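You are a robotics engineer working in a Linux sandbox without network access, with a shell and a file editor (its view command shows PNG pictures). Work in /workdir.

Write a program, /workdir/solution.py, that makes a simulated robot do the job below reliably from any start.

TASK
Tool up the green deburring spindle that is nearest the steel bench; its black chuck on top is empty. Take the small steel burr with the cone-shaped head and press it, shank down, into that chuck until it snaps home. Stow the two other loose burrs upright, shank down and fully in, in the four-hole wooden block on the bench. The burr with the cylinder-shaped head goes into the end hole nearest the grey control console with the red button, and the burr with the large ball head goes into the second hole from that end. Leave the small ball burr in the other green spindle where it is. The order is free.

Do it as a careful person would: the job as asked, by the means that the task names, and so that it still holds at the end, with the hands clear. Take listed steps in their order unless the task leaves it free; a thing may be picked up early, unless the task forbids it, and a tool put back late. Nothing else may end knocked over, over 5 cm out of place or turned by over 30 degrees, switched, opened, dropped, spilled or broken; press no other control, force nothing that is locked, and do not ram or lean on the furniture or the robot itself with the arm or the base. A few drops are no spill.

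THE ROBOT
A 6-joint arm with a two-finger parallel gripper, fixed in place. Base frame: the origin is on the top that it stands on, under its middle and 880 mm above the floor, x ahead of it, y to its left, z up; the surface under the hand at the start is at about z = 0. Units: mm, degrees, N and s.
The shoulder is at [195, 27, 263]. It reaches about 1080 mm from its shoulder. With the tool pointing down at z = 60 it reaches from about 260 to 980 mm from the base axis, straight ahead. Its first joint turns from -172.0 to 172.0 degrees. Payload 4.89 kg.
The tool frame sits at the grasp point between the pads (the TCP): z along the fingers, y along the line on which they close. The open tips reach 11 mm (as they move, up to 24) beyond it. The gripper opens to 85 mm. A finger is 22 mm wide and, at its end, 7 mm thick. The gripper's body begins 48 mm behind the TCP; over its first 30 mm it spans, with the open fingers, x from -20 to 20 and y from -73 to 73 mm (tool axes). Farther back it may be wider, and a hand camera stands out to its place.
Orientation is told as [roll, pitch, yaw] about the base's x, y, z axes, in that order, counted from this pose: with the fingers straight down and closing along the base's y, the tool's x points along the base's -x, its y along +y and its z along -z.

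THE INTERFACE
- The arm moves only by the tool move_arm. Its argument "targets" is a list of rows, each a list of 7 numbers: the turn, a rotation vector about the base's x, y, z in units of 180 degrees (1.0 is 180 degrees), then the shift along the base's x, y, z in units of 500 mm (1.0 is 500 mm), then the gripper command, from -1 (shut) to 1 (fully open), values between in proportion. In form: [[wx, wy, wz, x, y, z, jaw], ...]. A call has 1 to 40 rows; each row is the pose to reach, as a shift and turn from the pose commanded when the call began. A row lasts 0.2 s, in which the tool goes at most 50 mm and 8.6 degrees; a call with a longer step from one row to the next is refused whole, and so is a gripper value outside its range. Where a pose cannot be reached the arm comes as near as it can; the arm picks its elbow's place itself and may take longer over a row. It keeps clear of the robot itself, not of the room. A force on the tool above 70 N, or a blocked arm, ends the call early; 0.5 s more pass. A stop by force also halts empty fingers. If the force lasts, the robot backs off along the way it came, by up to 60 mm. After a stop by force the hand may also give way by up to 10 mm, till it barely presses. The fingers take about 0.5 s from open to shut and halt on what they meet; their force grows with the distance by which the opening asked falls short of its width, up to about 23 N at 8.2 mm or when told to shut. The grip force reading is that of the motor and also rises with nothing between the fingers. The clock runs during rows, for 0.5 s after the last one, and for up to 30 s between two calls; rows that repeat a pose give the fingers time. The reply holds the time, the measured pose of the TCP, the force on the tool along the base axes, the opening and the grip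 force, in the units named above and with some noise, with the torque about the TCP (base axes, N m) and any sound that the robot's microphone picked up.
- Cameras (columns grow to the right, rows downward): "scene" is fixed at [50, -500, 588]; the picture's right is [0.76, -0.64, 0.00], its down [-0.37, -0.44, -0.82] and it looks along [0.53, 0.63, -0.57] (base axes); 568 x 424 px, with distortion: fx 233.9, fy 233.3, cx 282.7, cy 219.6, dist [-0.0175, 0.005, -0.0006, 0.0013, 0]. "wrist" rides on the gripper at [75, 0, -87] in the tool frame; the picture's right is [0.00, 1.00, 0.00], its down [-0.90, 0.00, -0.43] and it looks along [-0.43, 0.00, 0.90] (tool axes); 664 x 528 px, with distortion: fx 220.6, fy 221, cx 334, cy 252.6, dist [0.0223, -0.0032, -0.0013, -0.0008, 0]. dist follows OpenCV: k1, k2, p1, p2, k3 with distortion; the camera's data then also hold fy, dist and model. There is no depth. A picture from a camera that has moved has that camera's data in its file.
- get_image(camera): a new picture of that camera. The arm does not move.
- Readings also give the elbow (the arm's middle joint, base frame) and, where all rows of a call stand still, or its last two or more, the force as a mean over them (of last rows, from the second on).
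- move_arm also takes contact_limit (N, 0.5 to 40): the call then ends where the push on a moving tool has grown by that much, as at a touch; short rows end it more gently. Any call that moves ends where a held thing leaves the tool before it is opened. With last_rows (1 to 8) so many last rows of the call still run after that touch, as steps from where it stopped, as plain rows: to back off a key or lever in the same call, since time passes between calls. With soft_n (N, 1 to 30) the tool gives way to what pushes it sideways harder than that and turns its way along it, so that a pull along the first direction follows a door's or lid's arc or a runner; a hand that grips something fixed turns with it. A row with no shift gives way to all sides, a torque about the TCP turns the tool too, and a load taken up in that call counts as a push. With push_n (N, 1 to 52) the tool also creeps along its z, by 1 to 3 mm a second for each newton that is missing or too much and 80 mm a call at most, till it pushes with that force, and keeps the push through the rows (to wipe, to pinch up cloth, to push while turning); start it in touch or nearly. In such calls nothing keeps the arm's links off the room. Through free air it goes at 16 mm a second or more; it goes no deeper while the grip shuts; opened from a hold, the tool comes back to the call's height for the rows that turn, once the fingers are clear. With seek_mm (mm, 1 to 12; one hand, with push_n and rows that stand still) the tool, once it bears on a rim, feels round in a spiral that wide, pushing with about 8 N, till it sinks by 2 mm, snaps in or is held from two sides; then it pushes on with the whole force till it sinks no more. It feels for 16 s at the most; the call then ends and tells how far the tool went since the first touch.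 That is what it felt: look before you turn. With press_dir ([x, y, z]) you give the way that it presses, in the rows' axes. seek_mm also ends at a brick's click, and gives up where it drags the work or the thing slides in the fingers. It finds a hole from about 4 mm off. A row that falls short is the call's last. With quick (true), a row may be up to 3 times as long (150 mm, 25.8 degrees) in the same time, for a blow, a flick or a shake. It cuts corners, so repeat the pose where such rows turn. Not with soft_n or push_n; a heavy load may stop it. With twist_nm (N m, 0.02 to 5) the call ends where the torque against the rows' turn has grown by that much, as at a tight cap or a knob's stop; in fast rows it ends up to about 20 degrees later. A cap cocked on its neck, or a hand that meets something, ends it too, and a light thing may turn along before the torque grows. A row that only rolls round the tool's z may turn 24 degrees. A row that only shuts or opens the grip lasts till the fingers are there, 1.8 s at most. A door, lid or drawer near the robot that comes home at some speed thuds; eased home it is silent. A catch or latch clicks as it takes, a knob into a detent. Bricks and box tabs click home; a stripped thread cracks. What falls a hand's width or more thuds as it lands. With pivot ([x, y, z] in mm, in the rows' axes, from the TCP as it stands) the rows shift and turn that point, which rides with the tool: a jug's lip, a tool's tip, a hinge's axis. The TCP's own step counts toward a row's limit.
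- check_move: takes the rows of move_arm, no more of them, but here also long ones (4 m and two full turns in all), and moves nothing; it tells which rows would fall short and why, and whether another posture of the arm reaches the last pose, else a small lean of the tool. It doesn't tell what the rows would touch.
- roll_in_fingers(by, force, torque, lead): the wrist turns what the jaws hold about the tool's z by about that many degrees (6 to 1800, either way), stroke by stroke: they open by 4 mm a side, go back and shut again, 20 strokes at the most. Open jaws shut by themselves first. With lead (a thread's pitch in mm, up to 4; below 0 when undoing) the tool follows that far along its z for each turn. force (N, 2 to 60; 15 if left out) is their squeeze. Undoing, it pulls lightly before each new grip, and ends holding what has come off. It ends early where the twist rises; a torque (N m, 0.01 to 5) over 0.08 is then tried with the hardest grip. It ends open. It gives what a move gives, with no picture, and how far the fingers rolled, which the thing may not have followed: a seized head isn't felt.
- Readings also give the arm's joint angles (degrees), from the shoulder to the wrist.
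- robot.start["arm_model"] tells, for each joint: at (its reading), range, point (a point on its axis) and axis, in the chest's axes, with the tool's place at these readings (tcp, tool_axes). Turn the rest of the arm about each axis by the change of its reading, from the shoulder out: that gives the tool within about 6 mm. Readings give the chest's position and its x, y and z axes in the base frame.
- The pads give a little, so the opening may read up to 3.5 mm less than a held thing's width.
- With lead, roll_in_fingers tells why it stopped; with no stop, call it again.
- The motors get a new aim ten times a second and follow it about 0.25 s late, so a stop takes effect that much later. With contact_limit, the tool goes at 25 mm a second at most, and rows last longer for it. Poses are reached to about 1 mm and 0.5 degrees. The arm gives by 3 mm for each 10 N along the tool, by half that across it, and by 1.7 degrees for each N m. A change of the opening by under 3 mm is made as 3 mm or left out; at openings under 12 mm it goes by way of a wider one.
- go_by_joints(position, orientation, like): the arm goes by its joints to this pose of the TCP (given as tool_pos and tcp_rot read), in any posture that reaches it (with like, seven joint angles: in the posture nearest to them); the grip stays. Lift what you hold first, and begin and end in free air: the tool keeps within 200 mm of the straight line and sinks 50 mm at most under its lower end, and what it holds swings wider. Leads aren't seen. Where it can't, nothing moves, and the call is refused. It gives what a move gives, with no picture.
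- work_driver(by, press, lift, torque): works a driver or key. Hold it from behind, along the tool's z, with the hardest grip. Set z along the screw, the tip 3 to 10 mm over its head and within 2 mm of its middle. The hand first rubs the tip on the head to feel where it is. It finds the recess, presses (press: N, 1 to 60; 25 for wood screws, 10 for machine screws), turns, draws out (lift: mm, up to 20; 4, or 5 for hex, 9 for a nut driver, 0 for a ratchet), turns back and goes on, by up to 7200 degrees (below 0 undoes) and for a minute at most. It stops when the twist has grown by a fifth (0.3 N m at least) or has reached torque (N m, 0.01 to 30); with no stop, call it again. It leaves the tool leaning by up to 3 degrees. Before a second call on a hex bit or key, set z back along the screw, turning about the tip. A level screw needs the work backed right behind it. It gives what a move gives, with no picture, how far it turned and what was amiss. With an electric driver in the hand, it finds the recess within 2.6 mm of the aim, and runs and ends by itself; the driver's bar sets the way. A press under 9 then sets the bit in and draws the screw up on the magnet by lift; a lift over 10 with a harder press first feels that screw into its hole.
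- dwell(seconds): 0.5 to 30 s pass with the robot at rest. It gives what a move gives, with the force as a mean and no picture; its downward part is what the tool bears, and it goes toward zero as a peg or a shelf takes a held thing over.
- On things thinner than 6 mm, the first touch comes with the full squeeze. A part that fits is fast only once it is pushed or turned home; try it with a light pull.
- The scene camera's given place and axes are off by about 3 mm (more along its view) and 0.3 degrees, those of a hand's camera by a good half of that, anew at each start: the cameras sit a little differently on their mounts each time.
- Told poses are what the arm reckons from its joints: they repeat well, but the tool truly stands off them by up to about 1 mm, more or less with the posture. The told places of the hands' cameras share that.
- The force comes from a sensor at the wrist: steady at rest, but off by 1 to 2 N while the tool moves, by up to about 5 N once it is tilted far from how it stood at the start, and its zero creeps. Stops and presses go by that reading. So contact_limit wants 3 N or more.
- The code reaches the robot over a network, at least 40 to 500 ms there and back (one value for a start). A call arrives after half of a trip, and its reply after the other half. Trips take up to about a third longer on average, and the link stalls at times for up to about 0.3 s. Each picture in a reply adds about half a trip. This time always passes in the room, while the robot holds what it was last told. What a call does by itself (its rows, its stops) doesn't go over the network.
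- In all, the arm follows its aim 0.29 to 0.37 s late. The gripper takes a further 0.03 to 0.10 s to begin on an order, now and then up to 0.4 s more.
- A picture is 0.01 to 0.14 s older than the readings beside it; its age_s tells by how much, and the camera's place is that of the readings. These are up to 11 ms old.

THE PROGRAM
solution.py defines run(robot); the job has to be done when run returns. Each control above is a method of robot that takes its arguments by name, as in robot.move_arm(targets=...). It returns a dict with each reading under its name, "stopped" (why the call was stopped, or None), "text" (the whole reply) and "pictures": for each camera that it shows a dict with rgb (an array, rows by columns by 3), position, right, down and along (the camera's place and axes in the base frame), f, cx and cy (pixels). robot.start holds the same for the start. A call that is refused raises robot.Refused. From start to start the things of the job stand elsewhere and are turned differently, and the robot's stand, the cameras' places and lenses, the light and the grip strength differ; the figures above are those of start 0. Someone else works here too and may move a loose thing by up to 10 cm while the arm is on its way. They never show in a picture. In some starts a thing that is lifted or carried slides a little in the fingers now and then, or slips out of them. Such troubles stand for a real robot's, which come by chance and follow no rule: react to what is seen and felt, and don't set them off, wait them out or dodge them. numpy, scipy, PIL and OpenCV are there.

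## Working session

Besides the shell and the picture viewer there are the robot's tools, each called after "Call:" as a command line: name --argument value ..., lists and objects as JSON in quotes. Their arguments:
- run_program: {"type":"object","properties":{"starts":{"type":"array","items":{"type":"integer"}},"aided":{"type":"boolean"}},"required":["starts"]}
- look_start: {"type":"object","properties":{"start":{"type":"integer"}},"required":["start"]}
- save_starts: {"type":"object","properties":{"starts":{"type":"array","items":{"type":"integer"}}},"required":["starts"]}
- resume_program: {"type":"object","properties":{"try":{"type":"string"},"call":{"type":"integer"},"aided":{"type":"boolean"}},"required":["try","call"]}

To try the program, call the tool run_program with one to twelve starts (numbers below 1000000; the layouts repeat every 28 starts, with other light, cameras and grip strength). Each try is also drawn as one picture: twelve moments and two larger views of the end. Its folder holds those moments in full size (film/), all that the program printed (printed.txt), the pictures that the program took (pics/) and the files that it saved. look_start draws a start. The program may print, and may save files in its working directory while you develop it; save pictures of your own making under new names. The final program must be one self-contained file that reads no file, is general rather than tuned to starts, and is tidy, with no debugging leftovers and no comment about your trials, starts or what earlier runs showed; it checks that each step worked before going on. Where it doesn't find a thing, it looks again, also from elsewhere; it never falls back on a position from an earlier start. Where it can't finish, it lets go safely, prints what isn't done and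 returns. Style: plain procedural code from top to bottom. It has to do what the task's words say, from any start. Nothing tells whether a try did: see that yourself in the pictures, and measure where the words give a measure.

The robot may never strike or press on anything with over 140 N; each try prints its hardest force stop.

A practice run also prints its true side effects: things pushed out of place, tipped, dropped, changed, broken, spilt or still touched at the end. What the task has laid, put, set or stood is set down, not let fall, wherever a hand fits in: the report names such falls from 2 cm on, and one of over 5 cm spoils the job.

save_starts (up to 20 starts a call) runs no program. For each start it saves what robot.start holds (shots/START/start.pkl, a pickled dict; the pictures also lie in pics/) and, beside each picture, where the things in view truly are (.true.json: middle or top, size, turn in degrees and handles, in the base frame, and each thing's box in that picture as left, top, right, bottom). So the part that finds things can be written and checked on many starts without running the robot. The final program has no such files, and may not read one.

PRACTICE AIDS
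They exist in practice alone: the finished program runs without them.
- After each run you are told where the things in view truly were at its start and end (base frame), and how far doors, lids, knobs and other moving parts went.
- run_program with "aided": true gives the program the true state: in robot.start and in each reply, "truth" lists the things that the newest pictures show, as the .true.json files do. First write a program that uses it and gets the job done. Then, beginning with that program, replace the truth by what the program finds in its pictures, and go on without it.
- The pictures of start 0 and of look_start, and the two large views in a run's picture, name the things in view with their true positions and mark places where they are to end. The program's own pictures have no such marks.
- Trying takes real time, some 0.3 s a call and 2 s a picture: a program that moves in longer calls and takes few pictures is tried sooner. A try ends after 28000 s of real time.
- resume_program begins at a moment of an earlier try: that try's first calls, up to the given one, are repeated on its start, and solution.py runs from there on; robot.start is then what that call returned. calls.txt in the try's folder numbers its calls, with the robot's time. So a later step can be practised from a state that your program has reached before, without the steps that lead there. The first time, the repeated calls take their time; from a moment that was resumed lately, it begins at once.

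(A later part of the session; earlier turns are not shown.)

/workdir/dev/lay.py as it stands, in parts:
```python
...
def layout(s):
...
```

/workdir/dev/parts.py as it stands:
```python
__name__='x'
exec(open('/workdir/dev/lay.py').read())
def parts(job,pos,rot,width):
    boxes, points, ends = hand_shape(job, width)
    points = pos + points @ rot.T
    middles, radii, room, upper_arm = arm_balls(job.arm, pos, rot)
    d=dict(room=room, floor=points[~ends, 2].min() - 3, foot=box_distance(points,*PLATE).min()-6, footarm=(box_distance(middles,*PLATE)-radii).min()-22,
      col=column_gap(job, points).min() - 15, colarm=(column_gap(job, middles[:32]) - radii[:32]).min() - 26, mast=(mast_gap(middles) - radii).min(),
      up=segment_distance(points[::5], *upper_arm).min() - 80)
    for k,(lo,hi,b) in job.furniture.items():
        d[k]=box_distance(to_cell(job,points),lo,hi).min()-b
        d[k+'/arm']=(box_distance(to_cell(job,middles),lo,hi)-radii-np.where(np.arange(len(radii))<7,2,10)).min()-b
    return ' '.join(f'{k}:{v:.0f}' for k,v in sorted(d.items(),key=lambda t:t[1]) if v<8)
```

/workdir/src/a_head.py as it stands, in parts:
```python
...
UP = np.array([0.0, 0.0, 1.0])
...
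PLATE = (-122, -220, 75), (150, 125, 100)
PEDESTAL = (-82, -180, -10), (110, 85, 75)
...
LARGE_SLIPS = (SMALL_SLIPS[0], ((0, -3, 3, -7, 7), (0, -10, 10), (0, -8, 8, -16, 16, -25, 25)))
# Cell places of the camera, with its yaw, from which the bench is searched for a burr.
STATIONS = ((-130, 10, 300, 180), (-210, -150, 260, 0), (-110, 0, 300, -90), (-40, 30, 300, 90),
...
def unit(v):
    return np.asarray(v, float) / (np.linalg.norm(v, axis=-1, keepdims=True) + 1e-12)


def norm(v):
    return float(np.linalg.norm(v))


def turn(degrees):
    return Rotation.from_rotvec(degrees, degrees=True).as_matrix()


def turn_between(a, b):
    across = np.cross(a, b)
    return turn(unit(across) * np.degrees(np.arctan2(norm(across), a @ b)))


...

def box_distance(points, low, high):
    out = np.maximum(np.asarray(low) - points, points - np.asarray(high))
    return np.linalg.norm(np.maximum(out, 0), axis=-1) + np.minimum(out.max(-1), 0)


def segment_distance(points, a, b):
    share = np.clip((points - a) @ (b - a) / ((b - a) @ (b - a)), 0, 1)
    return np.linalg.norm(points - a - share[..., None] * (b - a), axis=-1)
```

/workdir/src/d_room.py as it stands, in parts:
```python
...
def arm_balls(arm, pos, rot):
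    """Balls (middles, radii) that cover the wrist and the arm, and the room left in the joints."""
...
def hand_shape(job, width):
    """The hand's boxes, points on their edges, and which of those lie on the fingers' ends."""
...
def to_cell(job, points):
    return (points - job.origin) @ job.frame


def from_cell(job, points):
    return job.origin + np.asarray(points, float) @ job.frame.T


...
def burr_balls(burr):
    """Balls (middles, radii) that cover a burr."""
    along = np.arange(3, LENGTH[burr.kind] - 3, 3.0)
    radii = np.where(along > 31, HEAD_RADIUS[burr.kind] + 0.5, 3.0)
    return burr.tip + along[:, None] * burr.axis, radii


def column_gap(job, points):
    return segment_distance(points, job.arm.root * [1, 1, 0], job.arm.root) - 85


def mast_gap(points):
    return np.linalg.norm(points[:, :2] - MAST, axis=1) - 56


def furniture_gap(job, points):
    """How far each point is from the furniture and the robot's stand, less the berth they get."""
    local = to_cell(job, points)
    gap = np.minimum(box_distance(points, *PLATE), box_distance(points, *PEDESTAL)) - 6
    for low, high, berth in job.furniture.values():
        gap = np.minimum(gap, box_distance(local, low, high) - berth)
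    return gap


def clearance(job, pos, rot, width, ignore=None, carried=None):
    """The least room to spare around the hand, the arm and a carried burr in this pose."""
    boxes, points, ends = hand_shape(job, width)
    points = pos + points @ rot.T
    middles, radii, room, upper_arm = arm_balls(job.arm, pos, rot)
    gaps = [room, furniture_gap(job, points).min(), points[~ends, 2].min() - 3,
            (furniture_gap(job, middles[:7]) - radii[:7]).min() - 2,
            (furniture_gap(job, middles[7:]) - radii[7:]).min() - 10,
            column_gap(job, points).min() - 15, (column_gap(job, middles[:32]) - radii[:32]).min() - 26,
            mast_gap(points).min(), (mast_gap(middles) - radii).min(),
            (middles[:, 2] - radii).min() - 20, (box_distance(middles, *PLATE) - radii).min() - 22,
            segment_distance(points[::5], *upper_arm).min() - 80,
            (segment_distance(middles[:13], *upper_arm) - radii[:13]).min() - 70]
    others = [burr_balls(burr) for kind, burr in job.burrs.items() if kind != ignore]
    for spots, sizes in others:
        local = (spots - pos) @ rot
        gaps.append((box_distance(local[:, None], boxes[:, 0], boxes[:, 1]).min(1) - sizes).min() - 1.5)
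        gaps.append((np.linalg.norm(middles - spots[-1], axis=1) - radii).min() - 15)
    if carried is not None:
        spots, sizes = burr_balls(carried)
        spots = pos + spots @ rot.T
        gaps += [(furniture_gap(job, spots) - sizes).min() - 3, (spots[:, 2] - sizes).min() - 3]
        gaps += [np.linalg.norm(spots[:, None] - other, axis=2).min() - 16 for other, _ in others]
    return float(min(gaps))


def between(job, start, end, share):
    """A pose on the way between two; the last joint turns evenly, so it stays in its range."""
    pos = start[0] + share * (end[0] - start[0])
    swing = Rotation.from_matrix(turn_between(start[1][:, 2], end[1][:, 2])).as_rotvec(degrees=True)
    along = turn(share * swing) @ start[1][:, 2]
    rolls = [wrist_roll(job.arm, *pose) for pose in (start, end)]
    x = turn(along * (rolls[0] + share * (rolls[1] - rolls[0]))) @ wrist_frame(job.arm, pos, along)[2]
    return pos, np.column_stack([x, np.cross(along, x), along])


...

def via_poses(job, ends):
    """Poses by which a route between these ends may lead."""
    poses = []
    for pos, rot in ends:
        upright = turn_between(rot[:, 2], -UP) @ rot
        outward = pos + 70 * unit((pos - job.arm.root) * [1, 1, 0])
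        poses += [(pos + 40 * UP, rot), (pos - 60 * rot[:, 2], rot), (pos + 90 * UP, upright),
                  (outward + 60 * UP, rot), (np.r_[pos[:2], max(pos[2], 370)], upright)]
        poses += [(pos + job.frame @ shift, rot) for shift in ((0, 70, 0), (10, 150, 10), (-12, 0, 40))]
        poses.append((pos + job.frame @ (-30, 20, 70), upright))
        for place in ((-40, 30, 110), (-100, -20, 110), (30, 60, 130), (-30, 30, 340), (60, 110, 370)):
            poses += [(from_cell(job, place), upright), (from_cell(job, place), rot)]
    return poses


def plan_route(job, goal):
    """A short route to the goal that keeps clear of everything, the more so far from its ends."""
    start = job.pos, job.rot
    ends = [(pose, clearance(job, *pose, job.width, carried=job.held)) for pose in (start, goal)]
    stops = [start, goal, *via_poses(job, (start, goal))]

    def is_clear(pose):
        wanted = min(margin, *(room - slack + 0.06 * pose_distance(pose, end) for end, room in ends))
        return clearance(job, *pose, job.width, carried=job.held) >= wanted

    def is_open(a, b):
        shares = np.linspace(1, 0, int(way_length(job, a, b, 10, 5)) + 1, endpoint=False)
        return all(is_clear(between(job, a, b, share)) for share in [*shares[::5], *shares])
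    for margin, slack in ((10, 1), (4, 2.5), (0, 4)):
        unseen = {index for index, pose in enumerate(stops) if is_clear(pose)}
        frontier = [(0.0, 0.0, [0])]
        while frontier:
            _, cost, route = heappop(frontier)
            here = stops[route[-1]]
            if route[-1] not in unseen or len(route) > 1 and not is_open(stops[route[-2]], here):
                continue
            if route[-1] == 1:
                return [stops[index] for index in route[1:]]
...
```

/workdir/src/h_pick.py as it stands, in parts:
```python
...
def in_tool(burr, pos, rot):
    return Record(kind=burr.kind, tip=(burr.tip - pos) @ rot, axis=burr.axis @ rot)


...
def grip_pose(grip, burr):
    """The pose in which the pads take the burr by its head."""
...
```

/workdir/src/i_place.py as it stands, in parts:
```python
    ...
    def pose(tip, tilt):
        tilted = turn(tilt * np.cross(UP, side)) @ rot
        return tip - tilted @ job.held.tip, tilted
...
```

```bash
cd /workdir && cat > /tmp/t.py <<'E'
exec(open('/workdir/dev/parts.py').read())
import cProfile,pstats
job=layout(27); b=job.burrs.pop('ball'); job.burrs={}
p,r=grip_pose(Record(yaw=6,lean=40,shift=-5),b); held=in_tool(b,p,r)
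print(len(hand_shape(job,11)[1]))
for d in ((0,0,0),(0,0,6),(-10,0,17),(-10,20,17),(-10,40,17),(-10,80,17),(-10,120,17),(0,40,8),(0,80,8),(0,120,8),(0,160,8),(-20,0,40),(-20,0,60)):
    print(d,round(clearance(job,p+d,r,11,carried=held)),parts(job,p+d,r,11))
pr=cProfile.Profile(); pr.enable()
for i in range(300): clearance(job,p,r,11,carried=held)
pr.disable(); pstats.Stats(pr).sort_stats('cumtime').print_stats(8)
E
python3 /tmp/t.py | cut -c1-150 | grep -v '^$'
```

```text
720
(0, 0, 0) -3 console:1 switches:3
(0, 0, 6) -1 switches:-1 console:1
(-10, 0, 17) 2 switches:2 mast:4
(-10, 20, 17) -1 mast:-1 switches:2
(-10, 40, 17) -4 mast:-4 switches:2
(-10, 80, 17) -10 mast:-10 switches:2
(-10, 120, 17) -17 mast:-17 switches:8
(0, 40, 8) -2 switches:-2 mast:1 console:1
(0, 80, 8) -5 mast:-5 switches:-2 console:1 tray's end:7
(0, 120, 8) -12 mast:-12 switches:-2 console:3 tray's end:7
(0, 160, 8) -20 mast:-20
(-20, 0, 40) -3 mast:-3 switches:1
(-20, 0, 60) -9 switches:-9 mast:-3
         507901 function calls in 0.881 seconds
   Ordered by: cumulative time
   List reduced from 87 to 8 due to restriction <8>
   ncalls  tottime  percall  cumtime  percall filename:lineno(function)
      300    0.015    0.000    0.881    0.003 /workdir/src/d_room.py:125(clearance)
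     1200    0.040    0.000    0.654    0.001 /workdir/src/d_room.py:116(furniture_gap)
    20700    0.214    0.000    0.615    0.000 /workdir/src/a_head.py:113(box_distance)
    50400    0.300    0.000    0.300    0.000 {method 'reduce' of 'numpy.ufunc' objects}
    20700    0.009    0.000    0.205    0.000 {method 'max' of 'numpy.ndarray' objects}
      300    0.013    0.000    0.141    0.000 /workdir/src/d_room.py:32(arm_balls)
```

```bash
cd /workdir && python3 - <<'E'
p='src/a_head.py'; s=open(p).read()
a=s.index('def box_distance'); b=s.index('def segment_distance')
s=s[:a]+'''def box_distance(points, low, high):
    """How far points lie outside boxes (below zero: inside)."""
    x, y, z = (np.maximum(np.asarray(low)[..., i] - points[..., i],
                          points[..., i] - np.asarray(high)[..., i]) for i in range(3))
    inside = np.minimum(np.maximum(np.maximum(x, y), z), 0)
    return np.sqrt(np.maximum(x, 0) ** 2 + np.maximum(y, 0) ** 2 + np.maximum(z, 0) ** 2) + inside


'''+s[b:]
open(p,'w').write(s)
p='src/d_room.py'; s=open(p).read()
a=s.index('def furniture_gap'); b=s.index('def between')
s=s[:a]+'''def furniture_gap(job, points):
    """How far each point is from the furniture and the robot's stand, less the berth they get."""
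    low, high, berth = map(np.array, zip(*job.furniture.values()))
    cell = box_distance(to_cell(job, points)[:, None], low, high) - berth
    stand = box_distance(points[:, None], *zip(PLATE, PEDESTAL)) - 6
    return np.minimum(cell.min(1), stand.min(1))


def clearance(job, pos, rot, width, ignore=None, carried=None):
    """The least room to spare around the hand, the arm and a carried burr in this pose."""
    boxes, points, ends = hand_shape(job, width)
    points = pos + points @ rot.T
    middles, radii, room, upper_arm = arm_balls(job.arm, pos, rot)
    arm_gaps = furniture_gap(job, middles) - radii
    gaps = [room, furniture_gap(job, points).min(), points[~ends, 2].min() - 3,
            arm_gaps[:7].min() - 2, arm_gaps[7:].min() - 10, (middles[:, 2] - radii).min() - 20,
            column_gap(job, points[::3]).min() - 15,
            (column_gap(job, middles[:32]) - radii[:32]).min() - 26,
            mast_gap(points[::3]).min(), (mast_gap(middles) - radii).min(),
            (box_distance(middles, *PLATE) - radii).min() - 22,
            segment_distance(points[::5], *upper_arm).min() - 80,
            (segment_distance(middles[:13], *upper_arm) - radii[:13]).min() - 70]
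    others = [burr_balls(burr) for kind, burr in job.burrs.items() if kind != ignore]
    for spots, sizes in others:
        hand_gaps = box_distance(((spots - pos) @ rot)[:, None], boxes[:, 0], boxes[:, 1]).min(1)
        gaps += [(hand_gaps - sizes).min() - 1.5,
                 (np.linalg.norm(middles - spots[-1], axis=1) - radii).min() - 15]
    if carried is not None:
        spots, sizes = burr_balls(carried)
        spots = pos + spots @ rot.T
        gaps += [(furniture_gap(job, spots) - sizes).min() - 3, (spots[:, 2] - sizes).min() - 3]
        gaps += [np.linalg.norm(spots[:, None] - other, axis=2).min() - 16 for other, _ in others]
    return float(min(gaps))


'''+s[b:]
a=s.index('def via_poses'); b=s.index('def plan_route')
s=s[:a]+'''def via_poses(job, ends):
    """Poses by which a route between these ends may lead."""
    poses = []
    for pos, rot in ends:
        upright = turn_between(rot[:, 2], -UP) @ rot
        outward = 70 * unit((pos - job.arm.root) * [1, 1, 0])
        poses += [(pos + shift, rot) for shift in (40 * UP, -60 * rot[:, 2], outward + 60 * UP)]
        poses += [(pos - back * rot[:, 2] * [1, 1, 0] + 90 * UP, upright) for back in (0, 200)]
        poses.append((np.r_[pos[:2], max(pos[2], 370)], upright))
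        poses += [(from_cell(job, place), way) for place in WAYPOINTS for way in (upright, rot)]
    return poses


def scattered_poses(ends):
    """More poses for a route, strewn around its ends."""
    chance = np.random.default_rng(0)
    return [(pos + chance.normal(0.4 * UP, 1) * spread, turn(chance.normal(0, spread / 4, 3)) @ rot)
            for pos, rot in ends for spread in np.linspace(10, 90, 120)]


'''+s[b:]
s=s.replace('''    for margin, slack in ((10, 1), (4, 2.5), (0, 4)):
        unseen''','''    for margin, slack in ((10, 1), (4, 2.5), (0, 3), (-1, 3)):
        if margin < 0:
            stops += scattered_poses((start, goal))
        unseen''')
open(p,'w').write(s)
p='src/a_head.py'; s=open(p).read()
s=s.replace('''# Cell places of the camera, with''','''# Open cell places through which the hand is led.
WAYPOINTS = ((-40, 30, 110), (-100, -20, 110), (30, 60, 130), (-30, 30, 340), (60, 110, 370))
# Cell places of the camera, with''')
open(p,'w').write(s)
E
grep -n "furniture_gap" src/[f-j]*.py;  python3 /tmp/t.py | cut -c1-150 | grep -v '^$' | sed -n '15p;19,23p'; time (echo 23 27 21 6 | xargs -P 2 -n 1 env OMP_NUM_THREADS=1 python3 dev/kin.py | sort -n)
```

```text
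src/g_burr.py:32:    return furniture_gap(job, line).min() > -12
src/g_burr.py:63:    return spots[furniture_gap(job, spots) > -6]
         245701 function calls in 0.342 seconds
      300    0.012    0.000    0.342    0.001 /workdir/src/d_room.py:124(clearance)
      900    0.017    0.000    0.149    0.000 /workdir/src/d_room.py:116(furniture_gap)
      300    0.011    0.000    0.123    0.000 /workdir/src/d_room.py:32(arm_balls)
     2100    0.043    0.000    0.110    0.000 /workdir/src/a_head.py:115(box_distance)
     8400    0.061    0.000    0.067    0.000 /workdir/src/a_head.py:117(<genexpr>)
6 bal(-100,-12,0,24,r10)->-18 n34 con(-56,-12,0,24,r8)->271 n19 cyl(-180,0,0,24,r10)->-54 SW14 n13 14s
21 con(-150,0,0,24,r10)->271 n44 bal(-178,0,5,24,r6)->-18 n35 cyl(0,0,0,24,r8)->-54 SW17 n13 14s
23 con(-150,0,0,24,r10)->271 n44 cyl(-180,0,0,24,r10)->-54 SW6 n13 bal(0,15,0,24,r3)->-18 n33 31s
27 con(-150,0,0,24,r10)->271 n44 cyl(-180,0,0,24,r8)->-54 SW14 n13 bal(6,40,-5,24,r1)->-18 b22 SW7 n28 28s
real	0m45.378s
user	1m26.948s
sys	0m0.155s
```

```bash
cd /workdir && wc -l src/*.py && cat src/a_head.py src/b_pic.py src/c_fit.py
```

```text
  127 src/a_head.py
   98 src/b_pic.py
  119 src/c_fit.py
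  223 src/d_room.py
  131 src/e_move.py
  240 src/f_find.py
  193 src/g_burr.py
  182 src/h_pick.py
  166 src/i_place.py
  196 src/j_main.py
 1675 total
"""Press the cone burr into the near spindle and stow the two other burrs in the block.

Lengths are in mm, angles in degrees and forces in N. Places are in the robot's base frame
unless they are called "tool" or "cell" places. A burr is told by its tip (the end of its
shank) and its axis (from the tip to the head).
"""
from heapq import heappop, heappush
from itertools import product
from types import SimpleNamespace as Record

import cv2
import numpy as np
from scipy.optimize import least_squares
from scipy.spatial.transform import Rotation

UP = np.array([0.0, 0.0, 1.0])
FINGERS_DOWN = np.diag([-1.0, 1.0, -1.0])
CAMERA_IN_TOOL = np.array([75.0, 0.0, -87.7])
# The robot's plate and the room under it as boxes, and the place of the mast on the plate.
PLATE = (-122, -220, 75), (150, 125, 100)
PEDESTAL = (-82, -180, -10), (110, 85, 75)
MAST = (-90, -170)

# The shank and the head of each burr as rows of (distance from the tip, radius).
BALL_ARC = np.radians(np.arange(30, 181, 15))
SHAPES = {
    "cone": (np.array([[0, 3], [32, 3.0]]),
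             np.array([[32, 3.6], [34, 5.6], [40, 4.2], [46, 2.1], [50, 0.1]])),
    "cylinder": (np.array([[0, 3], [32, 3.0]]), np.array([[32, 4.2], [33, 5], [48, 5.0]])),
    "ball": (np.array([[0, 3], [34, 3.0]]),
             np.c_[39 - 5.9 * np.cos(BALL_ARC), 0.05 + 5.8 * np.sin(BALL_ARC)]),
}
LENGTH = {"cone": 50.0, "cylinder": 48.0, "ball": 45.0}
GRIP_AT = {"cone": 34.0, "cylinder": 40.0, "ball": 39.0}
HEAD_RADIUS = {"cone": 5.5, "cylinder": 5.0, "ball": 5.7}

# The block, whose middle on the bench is the origin of the cell frame.
# The cell's y runs along the block, away from the console; holes count from the console.
BLOCK_TOP = 28.0
BLOCK_SIDE = 20.0
HOLE_DEPTH = 20.0
HOLE_RADIUS = 3.5
HOLE_Y = (-54.0, -18.0, 18.0, 54.0)
GOAL_HOLE = {"cylinder": 0, "ball": 1}
CHUCK_TOP = 281.6
CHUCK_DEPTH = 17.2
BORE_RADIUS = 3.0
OPEN = 24.0
TILT = 14.0
BEST_SLANT = 18.0
# Slides, sways and swivels of a burr in the fingers that a picture is searched for.
SMALL_SLIPS = (((0,), (0, -5, 5), (0, -5, 5)), ((0,), (0, -6, 6, -12, 12), (0, -6, 6, -12, 12)))
LARGE_SLIPS = (SMALL_SLIPS[0], ((0, -3, 3, -7, 7), (0, -10, 10), (0, -8, 8, -16, 16, -25, 25)))
# Open cell places through which the hand is led.
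WAYPOINTS = ((-40, 30, 110), (-100, -20, 110), (30, 60, 130), (-30, 30, 340), (60, 110, 370))
# Cell places of the camera, with its yaw, from which the bench is searched for a burr.
STATIONS = ((-130, 10, 300, 180), (-210, -150, 260, 0), (-110, 0, 300, -90), (-40, 30, 300, 90),
            (-20, 20, 250, -30), (-260, -20, 230, 180), (-150, -30, 200, 0), (-220, -320, 250, 0),
            (40, 110, 220, -90), (-20, 120, 350, 120), (-280, -120, 300, -140))


class Stuck(Exception):
    """A step that cannot be carried out."""


class Lost(Stuck):
    """The burr has left the fingers."""


# ---------------------------------------------------------------- geometry

def unit(v):
    return np.asarray(v, float) / (np.linalg.norm(v, axis=-1, keepdims=True) + 1e-12)


def norm(v):
    return float(np.linalg.norm(v))


def turn(degrees):
    return Rotation.from_rotvec(degrees, degrees=True).as_matrix()


def turn_between(a, b):
    across = np.cross(a, b)
    return turn(unit(across) * np.degrees(np.arctan2(norm(across), a @ b)))


def angle_between(a, b):
    return float(np.degrees(np.arccos(np.clip(unit(a) @ unit(b), -1, 1))))


def heading(degrees):
    return np.array([np.cos(np.radians(degrees)), np.sin(np.radians(degrees)), 0.0])


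def bearing(v):
    return float(np.degrees(np.arctan2(v[1], v[0])))


def wrap(degrees):
    return (degrees + 180) % 360 - 180


def attitude(yaw, lean=0.0):
    """Tool axes for a yaw; a positive lean lowers the camera's side of the hand."""
    return turn([0, 0, yaw]) @ turn([0, -lean, 0]) @ FINGERS_DOWN


def box_corners(low, high):
    return np.array([[x, y, z] for x in (low[0], high[0]) for y in (low[1], high[1])
                     for z in (low[2], high[2])], float)


def box_distance(points, low, high):
    """How far points lie outside boxes (below zero: inside)."""
    x, y, z = (np.maximum(np.asarray(low)[..., i] - points[..., i],
                          points[..., i] - np.asarray(high)[..., i]) for i in range(3))
    inside = np.minimum(np.maximum(np.maximum(x, y), z), 0)
    return np.sqrt(np.maximum(x, 0) ** 2 + np.maximum(y, 0) ** 2 + np.maximum(z, 0) ** 2) + inside


def segment_distance(points, a, b):
    share = np.clip((points - a) @ (b - a) / ((b - a) @ (b - a)), 0, 1)
    return np.linalg.norm(points - a - share[..., None] * (b - a), axis=-1)


# ---------------------------------------------------------------- pictures

def finger_reach(width):
    """How far the fingertips lie beyond the TCP at this opening."""
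    return 23.8 - 13.0 * ((width - 12) / 73.0) ** 2


def make_view(picture, pos=None, rot=None, width=None):
    """A picture with its camera; for the wrist camera also the hand's pose and opening."""
    rgb = np.asarray(picture["rgb"])
    view = Record(rgb=rgb, grey=cv2.GaussianBlur(rgb.astype(np.float32).mean(2), (0, 0), 0.5),
                  origin=np.array(picture["position"], float),
                  axes=np.array([picture["right"], picture["down"], picture["along"]], float),
                  focal=np.array([picture["f"], picture.get("fy", picture["f"])], float),
                  centre=np.array([picture["cx"], picture["cy"]], float),
                  dist=np.array(picture.get("dist", np.zeros(5)), float),
                  pos=pos, rot=rot, free=np.ones(rgb.shape[:2], np.uint8))
    view.told = view.origin, view.axes
    view.width = width
    if pos is not None:
        mask_hand(view)
    return view


def mount_camera(view, offset):
    """Correct a wrist view by the camera's offset on its mount: a shift and a turn."""
    origin, axes = view.told
    view.origin, view.axes = origin + offset[:3] @ axes, turn(offset[3:]) @ axes


def mask_hand(view):
    """Mark where the picture is not hidden by the hand itself."""
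    half, reach = view.width / 2, finger_reach(view.width)
    view.free[:] = 1
    view.free[380:] = 0
    for side in (-1, 1):
        pad = box_corners((-11, side * half, reach - 38), (11, side * (half + 7), reach))
        back = box_corners((-11, side * (half + 6), reach - 45), (11, side * (half + 15), reach - 3))
        link = np.vstack([box_corners((-19, side * (half + 1), reach - 60),
                                      (19, side * (half + 30), reach - 42)),
                          box_corners((-19, side * 10, -62), (19, side * 72, -55))])
        for part in (pad, back, link):
            hull = cv2.convexHull(project(view, view.pos + part @ view.rot.T).astype(np.float32))
            cv2.fillConvexPoly(view.free, np.round(hull * 8).astype(np.int32), 0, shift=3)
    view.free = cv2.erode(view.free, np.ones((3, 3), np.uint8))


def project(view, points):
    local = (np.asarray(points, float) - view.origin) @ view.axes.T
    depth = np.maximum(local[..., 2], 1e-3)
    x, y = np.clip(local[..., 0] / depth, -2.2, 2.2), np.clip(local[..., 1] / depth, -2.2, 2.2)
    k1, k2, p1, p2, k3 = view.dist
    r = x * x + y * y
    gain = 1 + r * (k1 + r * (k2 + r * k3))
    bent = np.stack([x * gain + 2 * p1 * x * y + p2 * (r + 2 * x * x),
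                     y * gain + 2 * p2 * x * y + p1 * (r + 2 * y * y)], -1)
    return bent * view.focal + view.centre


def rays(view, pixels):
    matrix = np.array([[view.focal[0], 0, view.centre[0]], [0, view.focal[1], view.centre[1]],
                       [0, 0, 1]])
    flat = cv2.undistortPoints(np.array(pixels, float).reshape(-1, 1, 2), matrix, view.dist)[:, 0]
    return unit(np.c_[flat, np.ones(len(flat))] @ view.axes)


def on_level(view, pixels, z):
    """Where the rays through these pixels meet the level z."""
    way = rays(view, pixels)
    return view.origin + way * ((z - view.origin[2]) / np.minimum(way[:, 2], -1e-3))[:, None]


def pixels_per_mm(view, point):
    return view.focal[0] / max((point - view.origin) @ view.axes[2], 1.0)


def sample(image, pixels, how=cv2.INTER_LINEAR):
    spots = np.asarray(pixels, np.float32)
    rows = spots.reshape(-1, spots.shape[-2], 2)
    return cv2.remap(image, rows, None, how).reshape(spots.shape[:-1] + image.shape[2:])


def in_sight(view, pixels):
    return sample(view.free, pixels, cv2.INTER_NEAREST) > 0


def blobs(mask, least):
    """The pixels (column, row) of each patch of a mask, the largest patch first."""
    count, labels, stats, _ = cv2.connectedComponentsWithStats(mask.astype(np.uint8))
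    found = []
    for index in sorted(range(1, count), key=lambda i: -stats[i, 4]):
        left, top, wide, high, area = stats[index]
        if area >= least:
            patch = labels[top:top + high, left:left + wide] == index
            found.append(np.argwhere(patch)[:, ::-1] + [left, top])
    return found


# ---------------------------------------------------------------- fitting a burr's outline

def burr_outline(view, kind, tip, axis, floor=None):
    """Points on the burr's outline in a view, with their outward normals in the picture.

    Points below the level floor (inside a hole) and points behind the hand are left out.
    """
    side = unit(np.cross(axis, view.origin - tip))
    around = np.linspace(0, 2 * np.pi, 24, endpoint=False)[:, None]
    ring = np.cos(around) * side + np.sin(around) * np.cross(side, axis)
    loops = []
    for part in SHAPES[kind]:
        solid = (tip + part[:, 0, None, None] * axis + part[:, 1, None, None] * ring).reshape(-1, 3)
        flat = project(view, solid)
        order = cv2.convexHull(flat.astype(np.float32), returnPoints=False)[:, 0]
        order = np.r_[order, order[0]]
        edge = np.diff(flat[order], axis=0)
        loops.append((solid[order], flat[order], unit(edge[:, ::-1] * [1, -1]),
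                      np.r_[0, np.cumsum(np.linalg.norm(edge, axis=1))]))
    points, normals = [], []
    for (solid, _, outward, run), (_, other, other_outward, _) in zip(loops, loops[::-1]):
        marks = np.linspace(0, run[-1], int(np.clip(run[-1] / 1.2, 12, 90)), endpoint=False)
        spots = np.stack([np.interp(marks, run, solid[:, i]) for i in range(3)], 1)
        flat = project(view, spots)
        keep = (flat @ other_outward.T - (other[:-1] * other_outward).sum(1)).max(1) > 0.8
        keep &= in_sight(view, flat)
        if floor is not None:
            keep &= spots[:, 2] > floor
        points.append(spots[keep])
        normals.append(outward[np.clip(np.searchsorted(run, marks, "right") - 1,
                                       0, len(outward) - 1)][keep])
    return np.vstack(points), np.vstack(normals)


def edge_strength(view, pixels, normals):
    """The relative rise of brightness across these pixels, along the normals."""
    inner = sample(view.grey, pixels - 0.8 * normals)
    outer = sample(view.grey, pixels + 0.8 * normals)
    return (outer - inner) / (outer + inner + 30), outer - inner


def find_edges(view, pixels, normals, reach):
    """For each pixel, how far along its normal the best dark-to-light edge lies, and its worth."""
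    steps = np.arange(-reach - 0.5, reach + 0.6, 0.25)
    strength, rise = edge_strength(view, pixels[:, None] + steps[:, None] * normals[:, None],
                                   normals[:, None])
    peak = np.zeros_like(rise, bool)
    peak[:, 2:-2] = (rise[:, 2:-2] >= rise[:, 1:-3]) & (rise[:, 2:-2] > rise[:, 3:-1])
    merit = np.where(peak, np.tanh(strength / 0.15), 0) * np.exp(-0.5 * (steps / reach) ** 2)
    best = np.clip(merit.argmax(1), 2, len(steps) - 3)
    rows = np.arange(len(pixels))
    before, here, after = (rise[rows, best + i] for i in (-2, 0, 2))
    fine = np.clip(0.25 * (after - before) / np.maximum(2 * here - before - after, 1e-3), -0.2, 0.2)
    worth = np.clip((strength[rows, best] - 0.02) / 0.06, 0, 1) * (merit.max(1) > 0)
    return steps[best] + fine, worth


def carry_points(points, old, new):
    """Points of a burr as they lie once the burr has gone from one (tip, axis) to another."""
    along = (points - old[0]) @ old[1]
    return points + (new[0] - old[0]) + along[:, None] * (new[1] - old[1])


def fit_burr(views, kind, pose_of, spread, start=None, floor=None, reaches=(3, 2, 1.5, 1, 1)):
    """Fit a burr to the edges in the views.

    pose_of maps numbers, which are expected to be zero within spread, to a tip and an axis.
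    Gives the burr with its support: the share of its outline that lies on an edge.
    """
    spread = np.r_[spread, 0.25]
    numbers = np.zeros(len(spread))
    if start is not None:
        numbers[:-1] = start
    supports = np.zeros(len(views))
    for stage, reach in enumerate((*reaches, 1.0)):
        pose = pose_of(numbers[:-1])
        nudged = [pose_of(numbers[:-1] + 0.05 * step) for step in np.eye(len(spread) - 1)]
        slopes, gaps, worths = [], [], []
        for index, view in enumerate(views):
            points, normals = burr_outline(view, kind, *pose, floor)
            if len(points) < 12:
                continue
            pixels = project(view, points)
            gap, worth = find_edges(view, pixels + numbers[-1] * normals, normals, reach)
            if stage == len(reaches):
                supports[index] = np.mean(worth * np.exp(-0.5 * (gap / 0.55) ** 2))
                continue
            moves = [((project(view, carry_points(points, pose, other)) - pixels) * normals).sum(1)
                     for other in nudged]
            slopes.append(np.c_[np.array(moves).T / 0.05, np.ones(len(points))])
            gaps.append(gap)
            worths.append(worth)
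        if not gaps:
            break
        slope, gap, worth = np.vstack(slopes), np.concatenate(gaps), np.concatenate(worths)
        change = np.zeros(len(spread))
        for scale in (reach, reach / 2, reach / 3):
            weight = 2 * worth / (1 + ((gap - slope @ change) / scale) ** 2) ** 2
            change = np.linalg.solve((slope.T * weight) @ slope + np.diag(spread ** -2),
                                     (slope.T * weight) @ gap - numbers / spread ** 2)
        numbers += change
    tip, axis = pose_of(numbers[:-1])
    return Record(kind=kind, tip=tip, axis=axis, floor=floor, numbers=numbers[:-1],
                  support=float(np.sort(supports)[-3:].mean()) if views else 0.0, supports=supports)


def free_pose(kind, tip, axis, frame):
    """A pose_of for fit_burr: shifts of the head along a frame's axes, then two swivels."""
    head = tip + GRIP_AT[kind] * axis
    first = unit(frame[:, 1] - (frame[:, 1] @ axis) * axis)
    second = np.cross(first, axis)

    def pose_of(numbers):
        way = unit(axis + np.tan(np.radians(numbers[3])) * first
                   + np.tan(np.radians(numbers[4])) * second)
        return head + frame @ numbers[:3] - GRIP_AT[kind] * way, way
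    return pose_of
```

```bash
cd /workdir && cat src/d_room.py src/e_move.py
```

```text
# ---------------------------------------------------------------- the arm and the room

def measure_arm(model, chest):
    """The arm's link lengths from its model."""
    points, across = np.array(model["point"], float), np.array(model["axis"][1], float)
    links = np.diff(np.vstack([points, model["tcp"]]), axis=0)
    flat = np.linalg.norm(links - np.outer(links @ across, across), axis=1)
    wrist = np.array(model["tool_axes"][2], float)
    return Record(root=points[0] + chest, upper=flat[2], fore=flat[3],
                  shoulder_out=(points[1] - points[0]) @ across,
                  fore_out=(points[4] - points[0]) @ across,
                  wrist_out=(points[5] - points[0]) @ across,
                  wrist=norm(links[5] - (links[5] @ wrist) * wrist),
                  tool=(links[5] + links[6]) @ wrist)


def wrist_frame(arm, pos, along):
    """The wrist's middle, the axis of the arm's bending joints and that of the fifth joint."""
    middle = pos - arm.tool * along
    out = middle - arm.root
    swing = np.degrees(np.arcsin(min(arm.wrist_out / max(norm(out[:2]), 1.0), 1.0)))
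    across = heading(bearing(out) - swing + 90)
    return middle, across, unit(np.cross(across, along))


def wrist_roll(arm, pos, rot):
    """The angle of the last joint in this pose."""
    fifth = wrist_frame(arm, pos, rot[:, 2])[2]
    return float(np.degrees(np.arctan2(np.cross(fifth, rot[:, 0]) @ rot[:, 2], fifth @ rot[:, 0])))


def arm_balls(arm, pos, rot):
    """Balls (middles, radii) that cover the wrist and the arm, and the room left in the joints."""
    along = rot[:, 2]
    middle, across, fifth = wrist_frame(arm, pos, along)
    second = middle + arm.wrist * fifth
    first = second - (arm.wrist_out - arm.fore_out) * across
    hub = arm.root + arm.fore_out * across
    span = min(norm(first - hub), arm.upper + arm.fore - 1)
    way = unit(first - hub)
    run = (span ** 2 + arm.upper ** 2 - arm.fore ** 2) / (2 * span)
    elbow = hub + run * way + np.sqrt(max(arm.upper ** 2 - run ** 2, 0)) * np.cross(way, across)
    out = (arm.shoulder_out - arm.fore_out) * across
    links = [(pos - 135 * along, middle - 15 * along, 40, 7), (middle, second + 15 * fifth, 42, 6),
             (second, first - 15 * across, 42, 7), (first, elbow, 46, 12),
             (elbow + out, hub + out, 62, 12)]
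    middles = np.vstack([np.linspace(a, b, count) for a, b, _, count in links])
    radii = np.concatenate([np.full(count, radius) for _, _, radius, count in links])
    room = min(norm((middle - arm.root)[:2]) - 190, span - 156,
               (arm.upper + arm.fore - 40 - norm(first - hub)) / 2,
               66 - abs(angle_between(across, along) - 90), 170 - abs(wrist_roll(arm, pos, rot)) + 6)
    return middles, radii, room, (hub + out, elbow + out)


def hand_boxes(width):
    """The hand as boxes in the tool frame; the first four are the fingers' ends."""
    half, reach = width / 2, finger_reach(width)
    right = [((-11, half, reach - 38), (11, half + 7, reach)),
             ((-11, half + 7, reach - 38), (11, half + 14, reach - 3)),
             ((-17, half, reach - 70), (17, half + 23, reach - 36))]
    for share in np.linspace(0, 1, 5):
        y = half + 25 + share * (40 - 0.38 * width)
        z = reach - 46 - share * 38
        right.append(((-17, 0, z - 16), (17, y, z)))
    boxes = []
    for low, high in right:
        boxes += [(low, high), ((low[0], -high[1], low[2]), (high[0], -low[1], high[2]))]
    boxes += [((-20, -52, -100), (20, 52, -48)), ((-36, -22, -135), (36, 22, -97)),
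              ((-58, -22, -126), (-36, 22, -77)), ((60, -17, -120), (101, 17, -82)),
              ((36, -9, -131), (75, 9, -103))]
    return np.array(boxes, float)


def hand_shape(job, width):
    """The hand's boxes, points on their edges, and which of those lie on the fingers' ends."""
    width = round(width)
    if width not in job.hands:
        boxes, points, ends = hand_boxes(width), [], []
        for index, (low, high) in enumerate(boxes):
            counts = np.ceil((high - low) / 12).astype(int) + 1
            grid = np.indices(counts).reshape(3, -1).T
            grid = grid[((grid == 0) | (grid == counts - 1)).sum(1) >= 2]
            points.append(low + grid / (counts - 1) * (high - low))
            ends.append(np.full(len(grid), index < 4))
        job.hands[width] = boxes, np.vstack(points), np.concatenate(ends)
    return job.hands[width]


def to_cell(job, points):
    return (points - job.origin) @ job.frame


def from_cell(job, points):
    return job.origin + np.asarray(points, float) @ job.frame.T


def hole_mouth(job, index):
    return from_cell(job, [0, HOLE_Y[index], BLOCK_TOP])


def burr_balls(burr):
    """Balls (middles, radii) that cover a burr."""
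    along = np.arange(3, LENGTH[burr.kind] - 3, 3.0)
    radii = np.where(along > 31, HEAD_RADIUS[burr.kind] + 0.5, 3.0)
    return burr.tip + along[:, None] * burr.axis, radii


def column_gap(job, points):
    return segment_distance(points, job.arm.root * [1, 1, 0], job.arm.root) - 85


def mast_gap(points):
    return np.linalg.norm(points[:, :2] - MAST, axis=1) - 56


def furniture_gap(job, points):
    """How far each point is from the furniture and the robot's stand, less the berth they get."""
    low, high, berth = map(np.array, zip(*job.furniture.values()))
    cell = box_distance(to_cell(job, points)[:, None], low, high) - berth
    stand = box_distance(points[:, None], *zip(PLATE, PEDESTAL)) - 6
    return np.minimum(cell.min(1), stand.min(1))


def clearance(job, pos, rot, width, ignore=None, carried=None):
    """The least room to spare around the hand, the arm and a carried burr in this pose."""
    boxes, points, ends = hand_shape(job, width)
    points = pos + points @ rot.T
    middles, radii, room, upper_arm = arm_balls(job.arm, pos, rot)
    arm_gaps = furniture_gap(job, middles) - radii
    gaps = [room, furniture_gap(job, points).min(), points[~ends, 2].min() - 3,
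            arm_gaps[:7].min() - 2, arm_gaps[7:].min() - 10, (middles[:, 2] - radii).min() - 20,
            column_gap(job, points[::3]).min() - 15,
            (column_gap(job, middles[:32]) - radii[:32]).min() - 26,
            mast_gap(points[::3]).min(), (mast_gap(middles) - radii).min(),
            (box_distance(middles, *PLATE) - radii).min() - 22,
            segment_distance(points[::5], *upper_arm).min() - 80,
            (segment_distance(middles[:13], *upper_arm) - radii[:13]).min() - 70]
    others = [burr_balls(burr) for kind, burr in job.burrs.items() if kind != ignore]
    for spots, sizes in others:
        hand_gaps = box_distance(((spots - pos) @ rot)[:, None], boxes[:, 0], boxes[:, 1]).min(1)
        gaps += [(hand_gaps - sizes).min() - 1.5,
                 (np.linalg.norm(middles - spots[-1], axis=1) - radii).min() - 15]
    if carried is not None:
        spots, sizes = burr_balls(carried)
        spots = pos + spots @ rot.T
        gaps += [(furniture_gap(job, spots) - sizes).min() - 3, (spots[:, 2] - sizes).min() - 3]
        gaps += [np.linalg.norm(spots[:, None] - other, axis=2).min() - 16 for other, _ in others]
    return float(min(gaps))


def between(job, start, end, share):
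    """A pose on the way between two; the last joint turns evenly, so it stays in its range."""
    pos = start[0] + share * (end[0] - start[0])
    swing = Rotation.from_matrix(turn_between(start[1][:, 2], end[1][:, 2])).as_rotvec(degrees=True)
    along = turn(share * swing) @ start[1][:, 2]
    rolls = [wrist_roll(job.arm, *pose) for pose in (start, end)]
    x = turn(along * (rolls[0] + share * (rolls[1] - rolls[0]))) @ wrist_frame(job.arm, pos, along)[2]
    return pos, np.column_stack([x, np.cross(along, x), along])


def way_length(job, start, end, stride, twist):
    """How many even steps, of this stride and twist at the most, lead from one pose to the other."""
    poses = [start] + [between(job, start, end, share) for share in np.arange(1, 9) / 8]
    twists = Rotation.from_matrix([b[1] @ a[1].T for a, b in zip(poses, poses[1:])]).magnitude()
    return max(norm(end[0] - start[0]) / stride, 8 * np.degrees(twists.max()) / twist)


def pose_distance(a, b):
    return norm(a[0] - b[0]) + 200 * Rotation.from_matrix(a[1] @ b[1].T).magnitude()


def via_poses(job, ends):
    """Poses by which a route between these ends may lead."""
    poses = []
    for pos, rot in ends:
        upright = turn_between(rot[:, 2], -UP) @ rot
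        outward = 70 * unit((pos - job.arm.root) * [1, 1, 0])
        poses += [(pos + shift, rot) for shift in (40 * UP, -60 * rot[:, 2], outward + 60 * UP)]
        poses += [(pos - back * rot[:, 2] * [1, 1, 0] + 90 * UP, upright) for back in (0, 200)]
        poses.append((np.r_[pos[:2], max(pos[2], 370)], upright))
        poses += [(from_cell(job, place), way) for place in WAYPOINTS for way in (upright, rot)]
    return poses


def scattered_poses(ends):
    """More poses for a route, strewn around its ends."""
    chance = np.random.default_rng(0)
    return [(pos + chance.normal(0.4 * UP, 1) * spread, turn(chance.normal(0, spread / 4, 3)) @ rot)
            for pos, rot in ends for spread in np.linspace(10, 90, 120)]


def plan_route(job, goal):
    """A short route to the goal that keeps clear of everything, the more so far from its ends."""
    start = job.pos, job.rot
    ends = [(pose, clearance(job, *pose, job.width, carried=job.held)) for pose in (start, goal)]
    stops = [start, goal, *via_poses(job, (start, goal))]

    def is_clear(pose):
        wanted = min(margin, *(room - slack + 0.06 * pose_distance(pose, end) for end, room in ends))
        return clearance(job, *pose, job.width, carried=job.held) >= wanted

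    def is_open(a, b):
        shares = np.linspace(1, 0, int(way_length(job, a, b, 10, 5)) + 1, endpoint=False)
        return all(is_clear(between(job, a, b, share)) for share in [*shares[::5], *shares])
    for margin, slack in ((10, 1), (4, 2.5), (0, 3), (-1, 3)):
        if margin < 0:
            stops += scattered_poses((start, goal))
        unseen = {index for index, pose in enumerate(stops) if is_clear(pose)}
        frontier = [(0.0, 0.0, [0])]
        while frontier:
            _, cost, route = heappop(frontier)
            here = stops[route[-1]]
            if route[-1] not in unseen or len(route) > 1 and not is_open(stops[route[-2]], here):
                continue
            if route[-1] == 1:
                return [stops[index] for index in route[1:]]
            unseen.remove(route[-1])
            for index in unseen:
                further = cost + 40 + pose_distance(here, stops[index])
                heappush(frontier, (further + pose_distance(stops[index], goal), further, route + [index]))
    raise Stuck("no clear way for the arm")


# ---------------------------------------------------------------- moving and looking

def take_readings(job, reply):
    job.pos = np.array(reply["tool_pos"], float)
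    job.rot = Rotation.from_euler("xyz", reply["tcp_rot"], degrees=True).as_matrix() @ FINGERS_DOWN
    job.width = float(reply["gripper_width"])
    job.force = np.array(reply["wrist_force"], float)
    job.snapped = job.snapped or "snap" in reply["text"]
    job.stopped = reply["stopped"]


def rows_for(job, poses):
    """Rows of move_arm for these poses, counted from the pose last commanded."""
    return [[*(Rotation.from_matrix(rot @ job.aim[1].T).as_rotvec() / np.pi).tolist(),
             *((pos - job.aim[0]) / 500).tolist(), job.opening / 42.5 - 1] for pos, rot in poses]


def send(job, poses, **options):
    """Run through poses, one to a row. Tells whether the arm was stopped on the way."""
    while poses:
        count = 1
        while (count < min(len(poses), 40)
               and Rotation.from_matrix(poses[count][1] @ job.aim[1].T).magnitude() < 2.8):
            count += 1
        take_readings(job, job.robot.move_arm(targets=rows_for(job, poses[:count]), **options))
        job.aim = (job.pos, job.rot) if job.stopped else poses[count - 1]
        if job.held and (job.width < 2.5 or "left" in (job.stopped or "")):
            kind, job.last_seen, job.held = job.held.kind, held_tip(job) * [1, 1, 0], None
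            raise Lost(f"the {kind} burr slipped out of the fingers")
        if job.stopped:
            return True
        poses = poses[count:]
    return False


def glide(job, route, stride=30.0):
    """Go through the route's poses in free air, starting and ending each leg gently."""
    poses, start = [], job.aim
    for end in route:
        length = way_length(job, start, end, stride, 5)
        if length > 0.003:
            count = int(np.ceil(1.4 * length)) + (length > 0.2)
            steps = np.linspace(0, 1, count + 1)[1:]
            poses += [between(job, start, end, share)
                      for share in steps - 0.35 * np.sin(2 * np.pi * steps) / (2 * np.pi)]
            start = end
    if send(job, poses + [route[-1]]):
        raise Stuck(f"the arm was stopped: {job.stopped}")
    short = norm(job.pos - job.aim[0])
    if short > 1.2:
        job.aim = job.pos, job.rot
    if short > 8:
        raise Stuck("the arm did not reach its goal")


def travel(job, pos, rot):
    """Go to a pose by a clear route."""
    glide(job, plan_route(job, (pos, rot)), 22.0 if job.held else 32.0)


def land(job, pos, rot, point, within=0.4):
    """Bring a point of the tool to its place; the joints stick, so each try starts from aside."""
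    goal = pos + rot @ point
    for attempt in range(4):
        aside = [(pos + 3 * heading(100 * attempt) + 2 * UP, rot)] * bool(attempt)
        glide(job, aside + [(pos, rot)], 10.0)
        miss = goal - job.pos - job.rot @ point
        if norm(miss[:2]) < within:
            return
        pos = job.aim[0] + 0.5 * miss


def feel(job, shift, limit=3.0, stride=1.5):
    """Shift the tool until it touches something. Tells whether it did."""
    (pos, rot), way = job.aim, unit(shift)
    shares = np.linspace(0, 1, int(np.ceil(norm(shift) / stride)) + 1)[1:]
    touched = send(job, [(pos + shift * share, rot) for share in shares], contact_limit=limit)
    if touched:
        job.aim = pos + ((job.pos - pos) @ way) * way, rot
    return touched


def nudge(job, shift):
    """A small shift, after which the force is read at rest."""
    send(job, [(job.aim[0] + shift, job.aim[1])] * 3)


def force_at_rest(job):
    nudge(job, 0)
    return job.force


def settle(job, upward):
    """Step down until the upward force on the tool has reached this reading."""
    for _ in range(14):
        if job.force[2] < upward:
            nudge(job, -0.4 * UP)


def set_jaws(job, opening):
    if opening != job.opening:
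        job.opening = float(opening)
        send(job, [job.aim] * 4)


def look(job):
    """A wrist picture from where the arm stands."""
    view = make_view(job.robot.get_image(camera="wrist")["pictures"]["wrist"],
                     job.pos, job.rot, job.width)
    mount_camera(view, job.mount)
    return view


def go_and_look(job, pos, rot):
    """A picture from this pose, between the fully opened fingers."""
    travel(job, pos, rot)
    set_jaws(job, 85)
    return look(job)


def look_from(job, place, yaw):
    """A picture with the camera at this place, or a little higher, and near this yaw."""
    for rise in (0, 30, 70, 120, 200):
        for swing in (0, 15, -15, 30, -30, 50, -50, 75, -75, 110, -110):
            rot = attitude(yaw + swing)
            pos = place + rise * UP - rot @ CAMERA_IN_TOOL
            if clearance(job, pos, rot, 85) > 10:
                return [go_and_look(job, pos, rot)]
    return []
```

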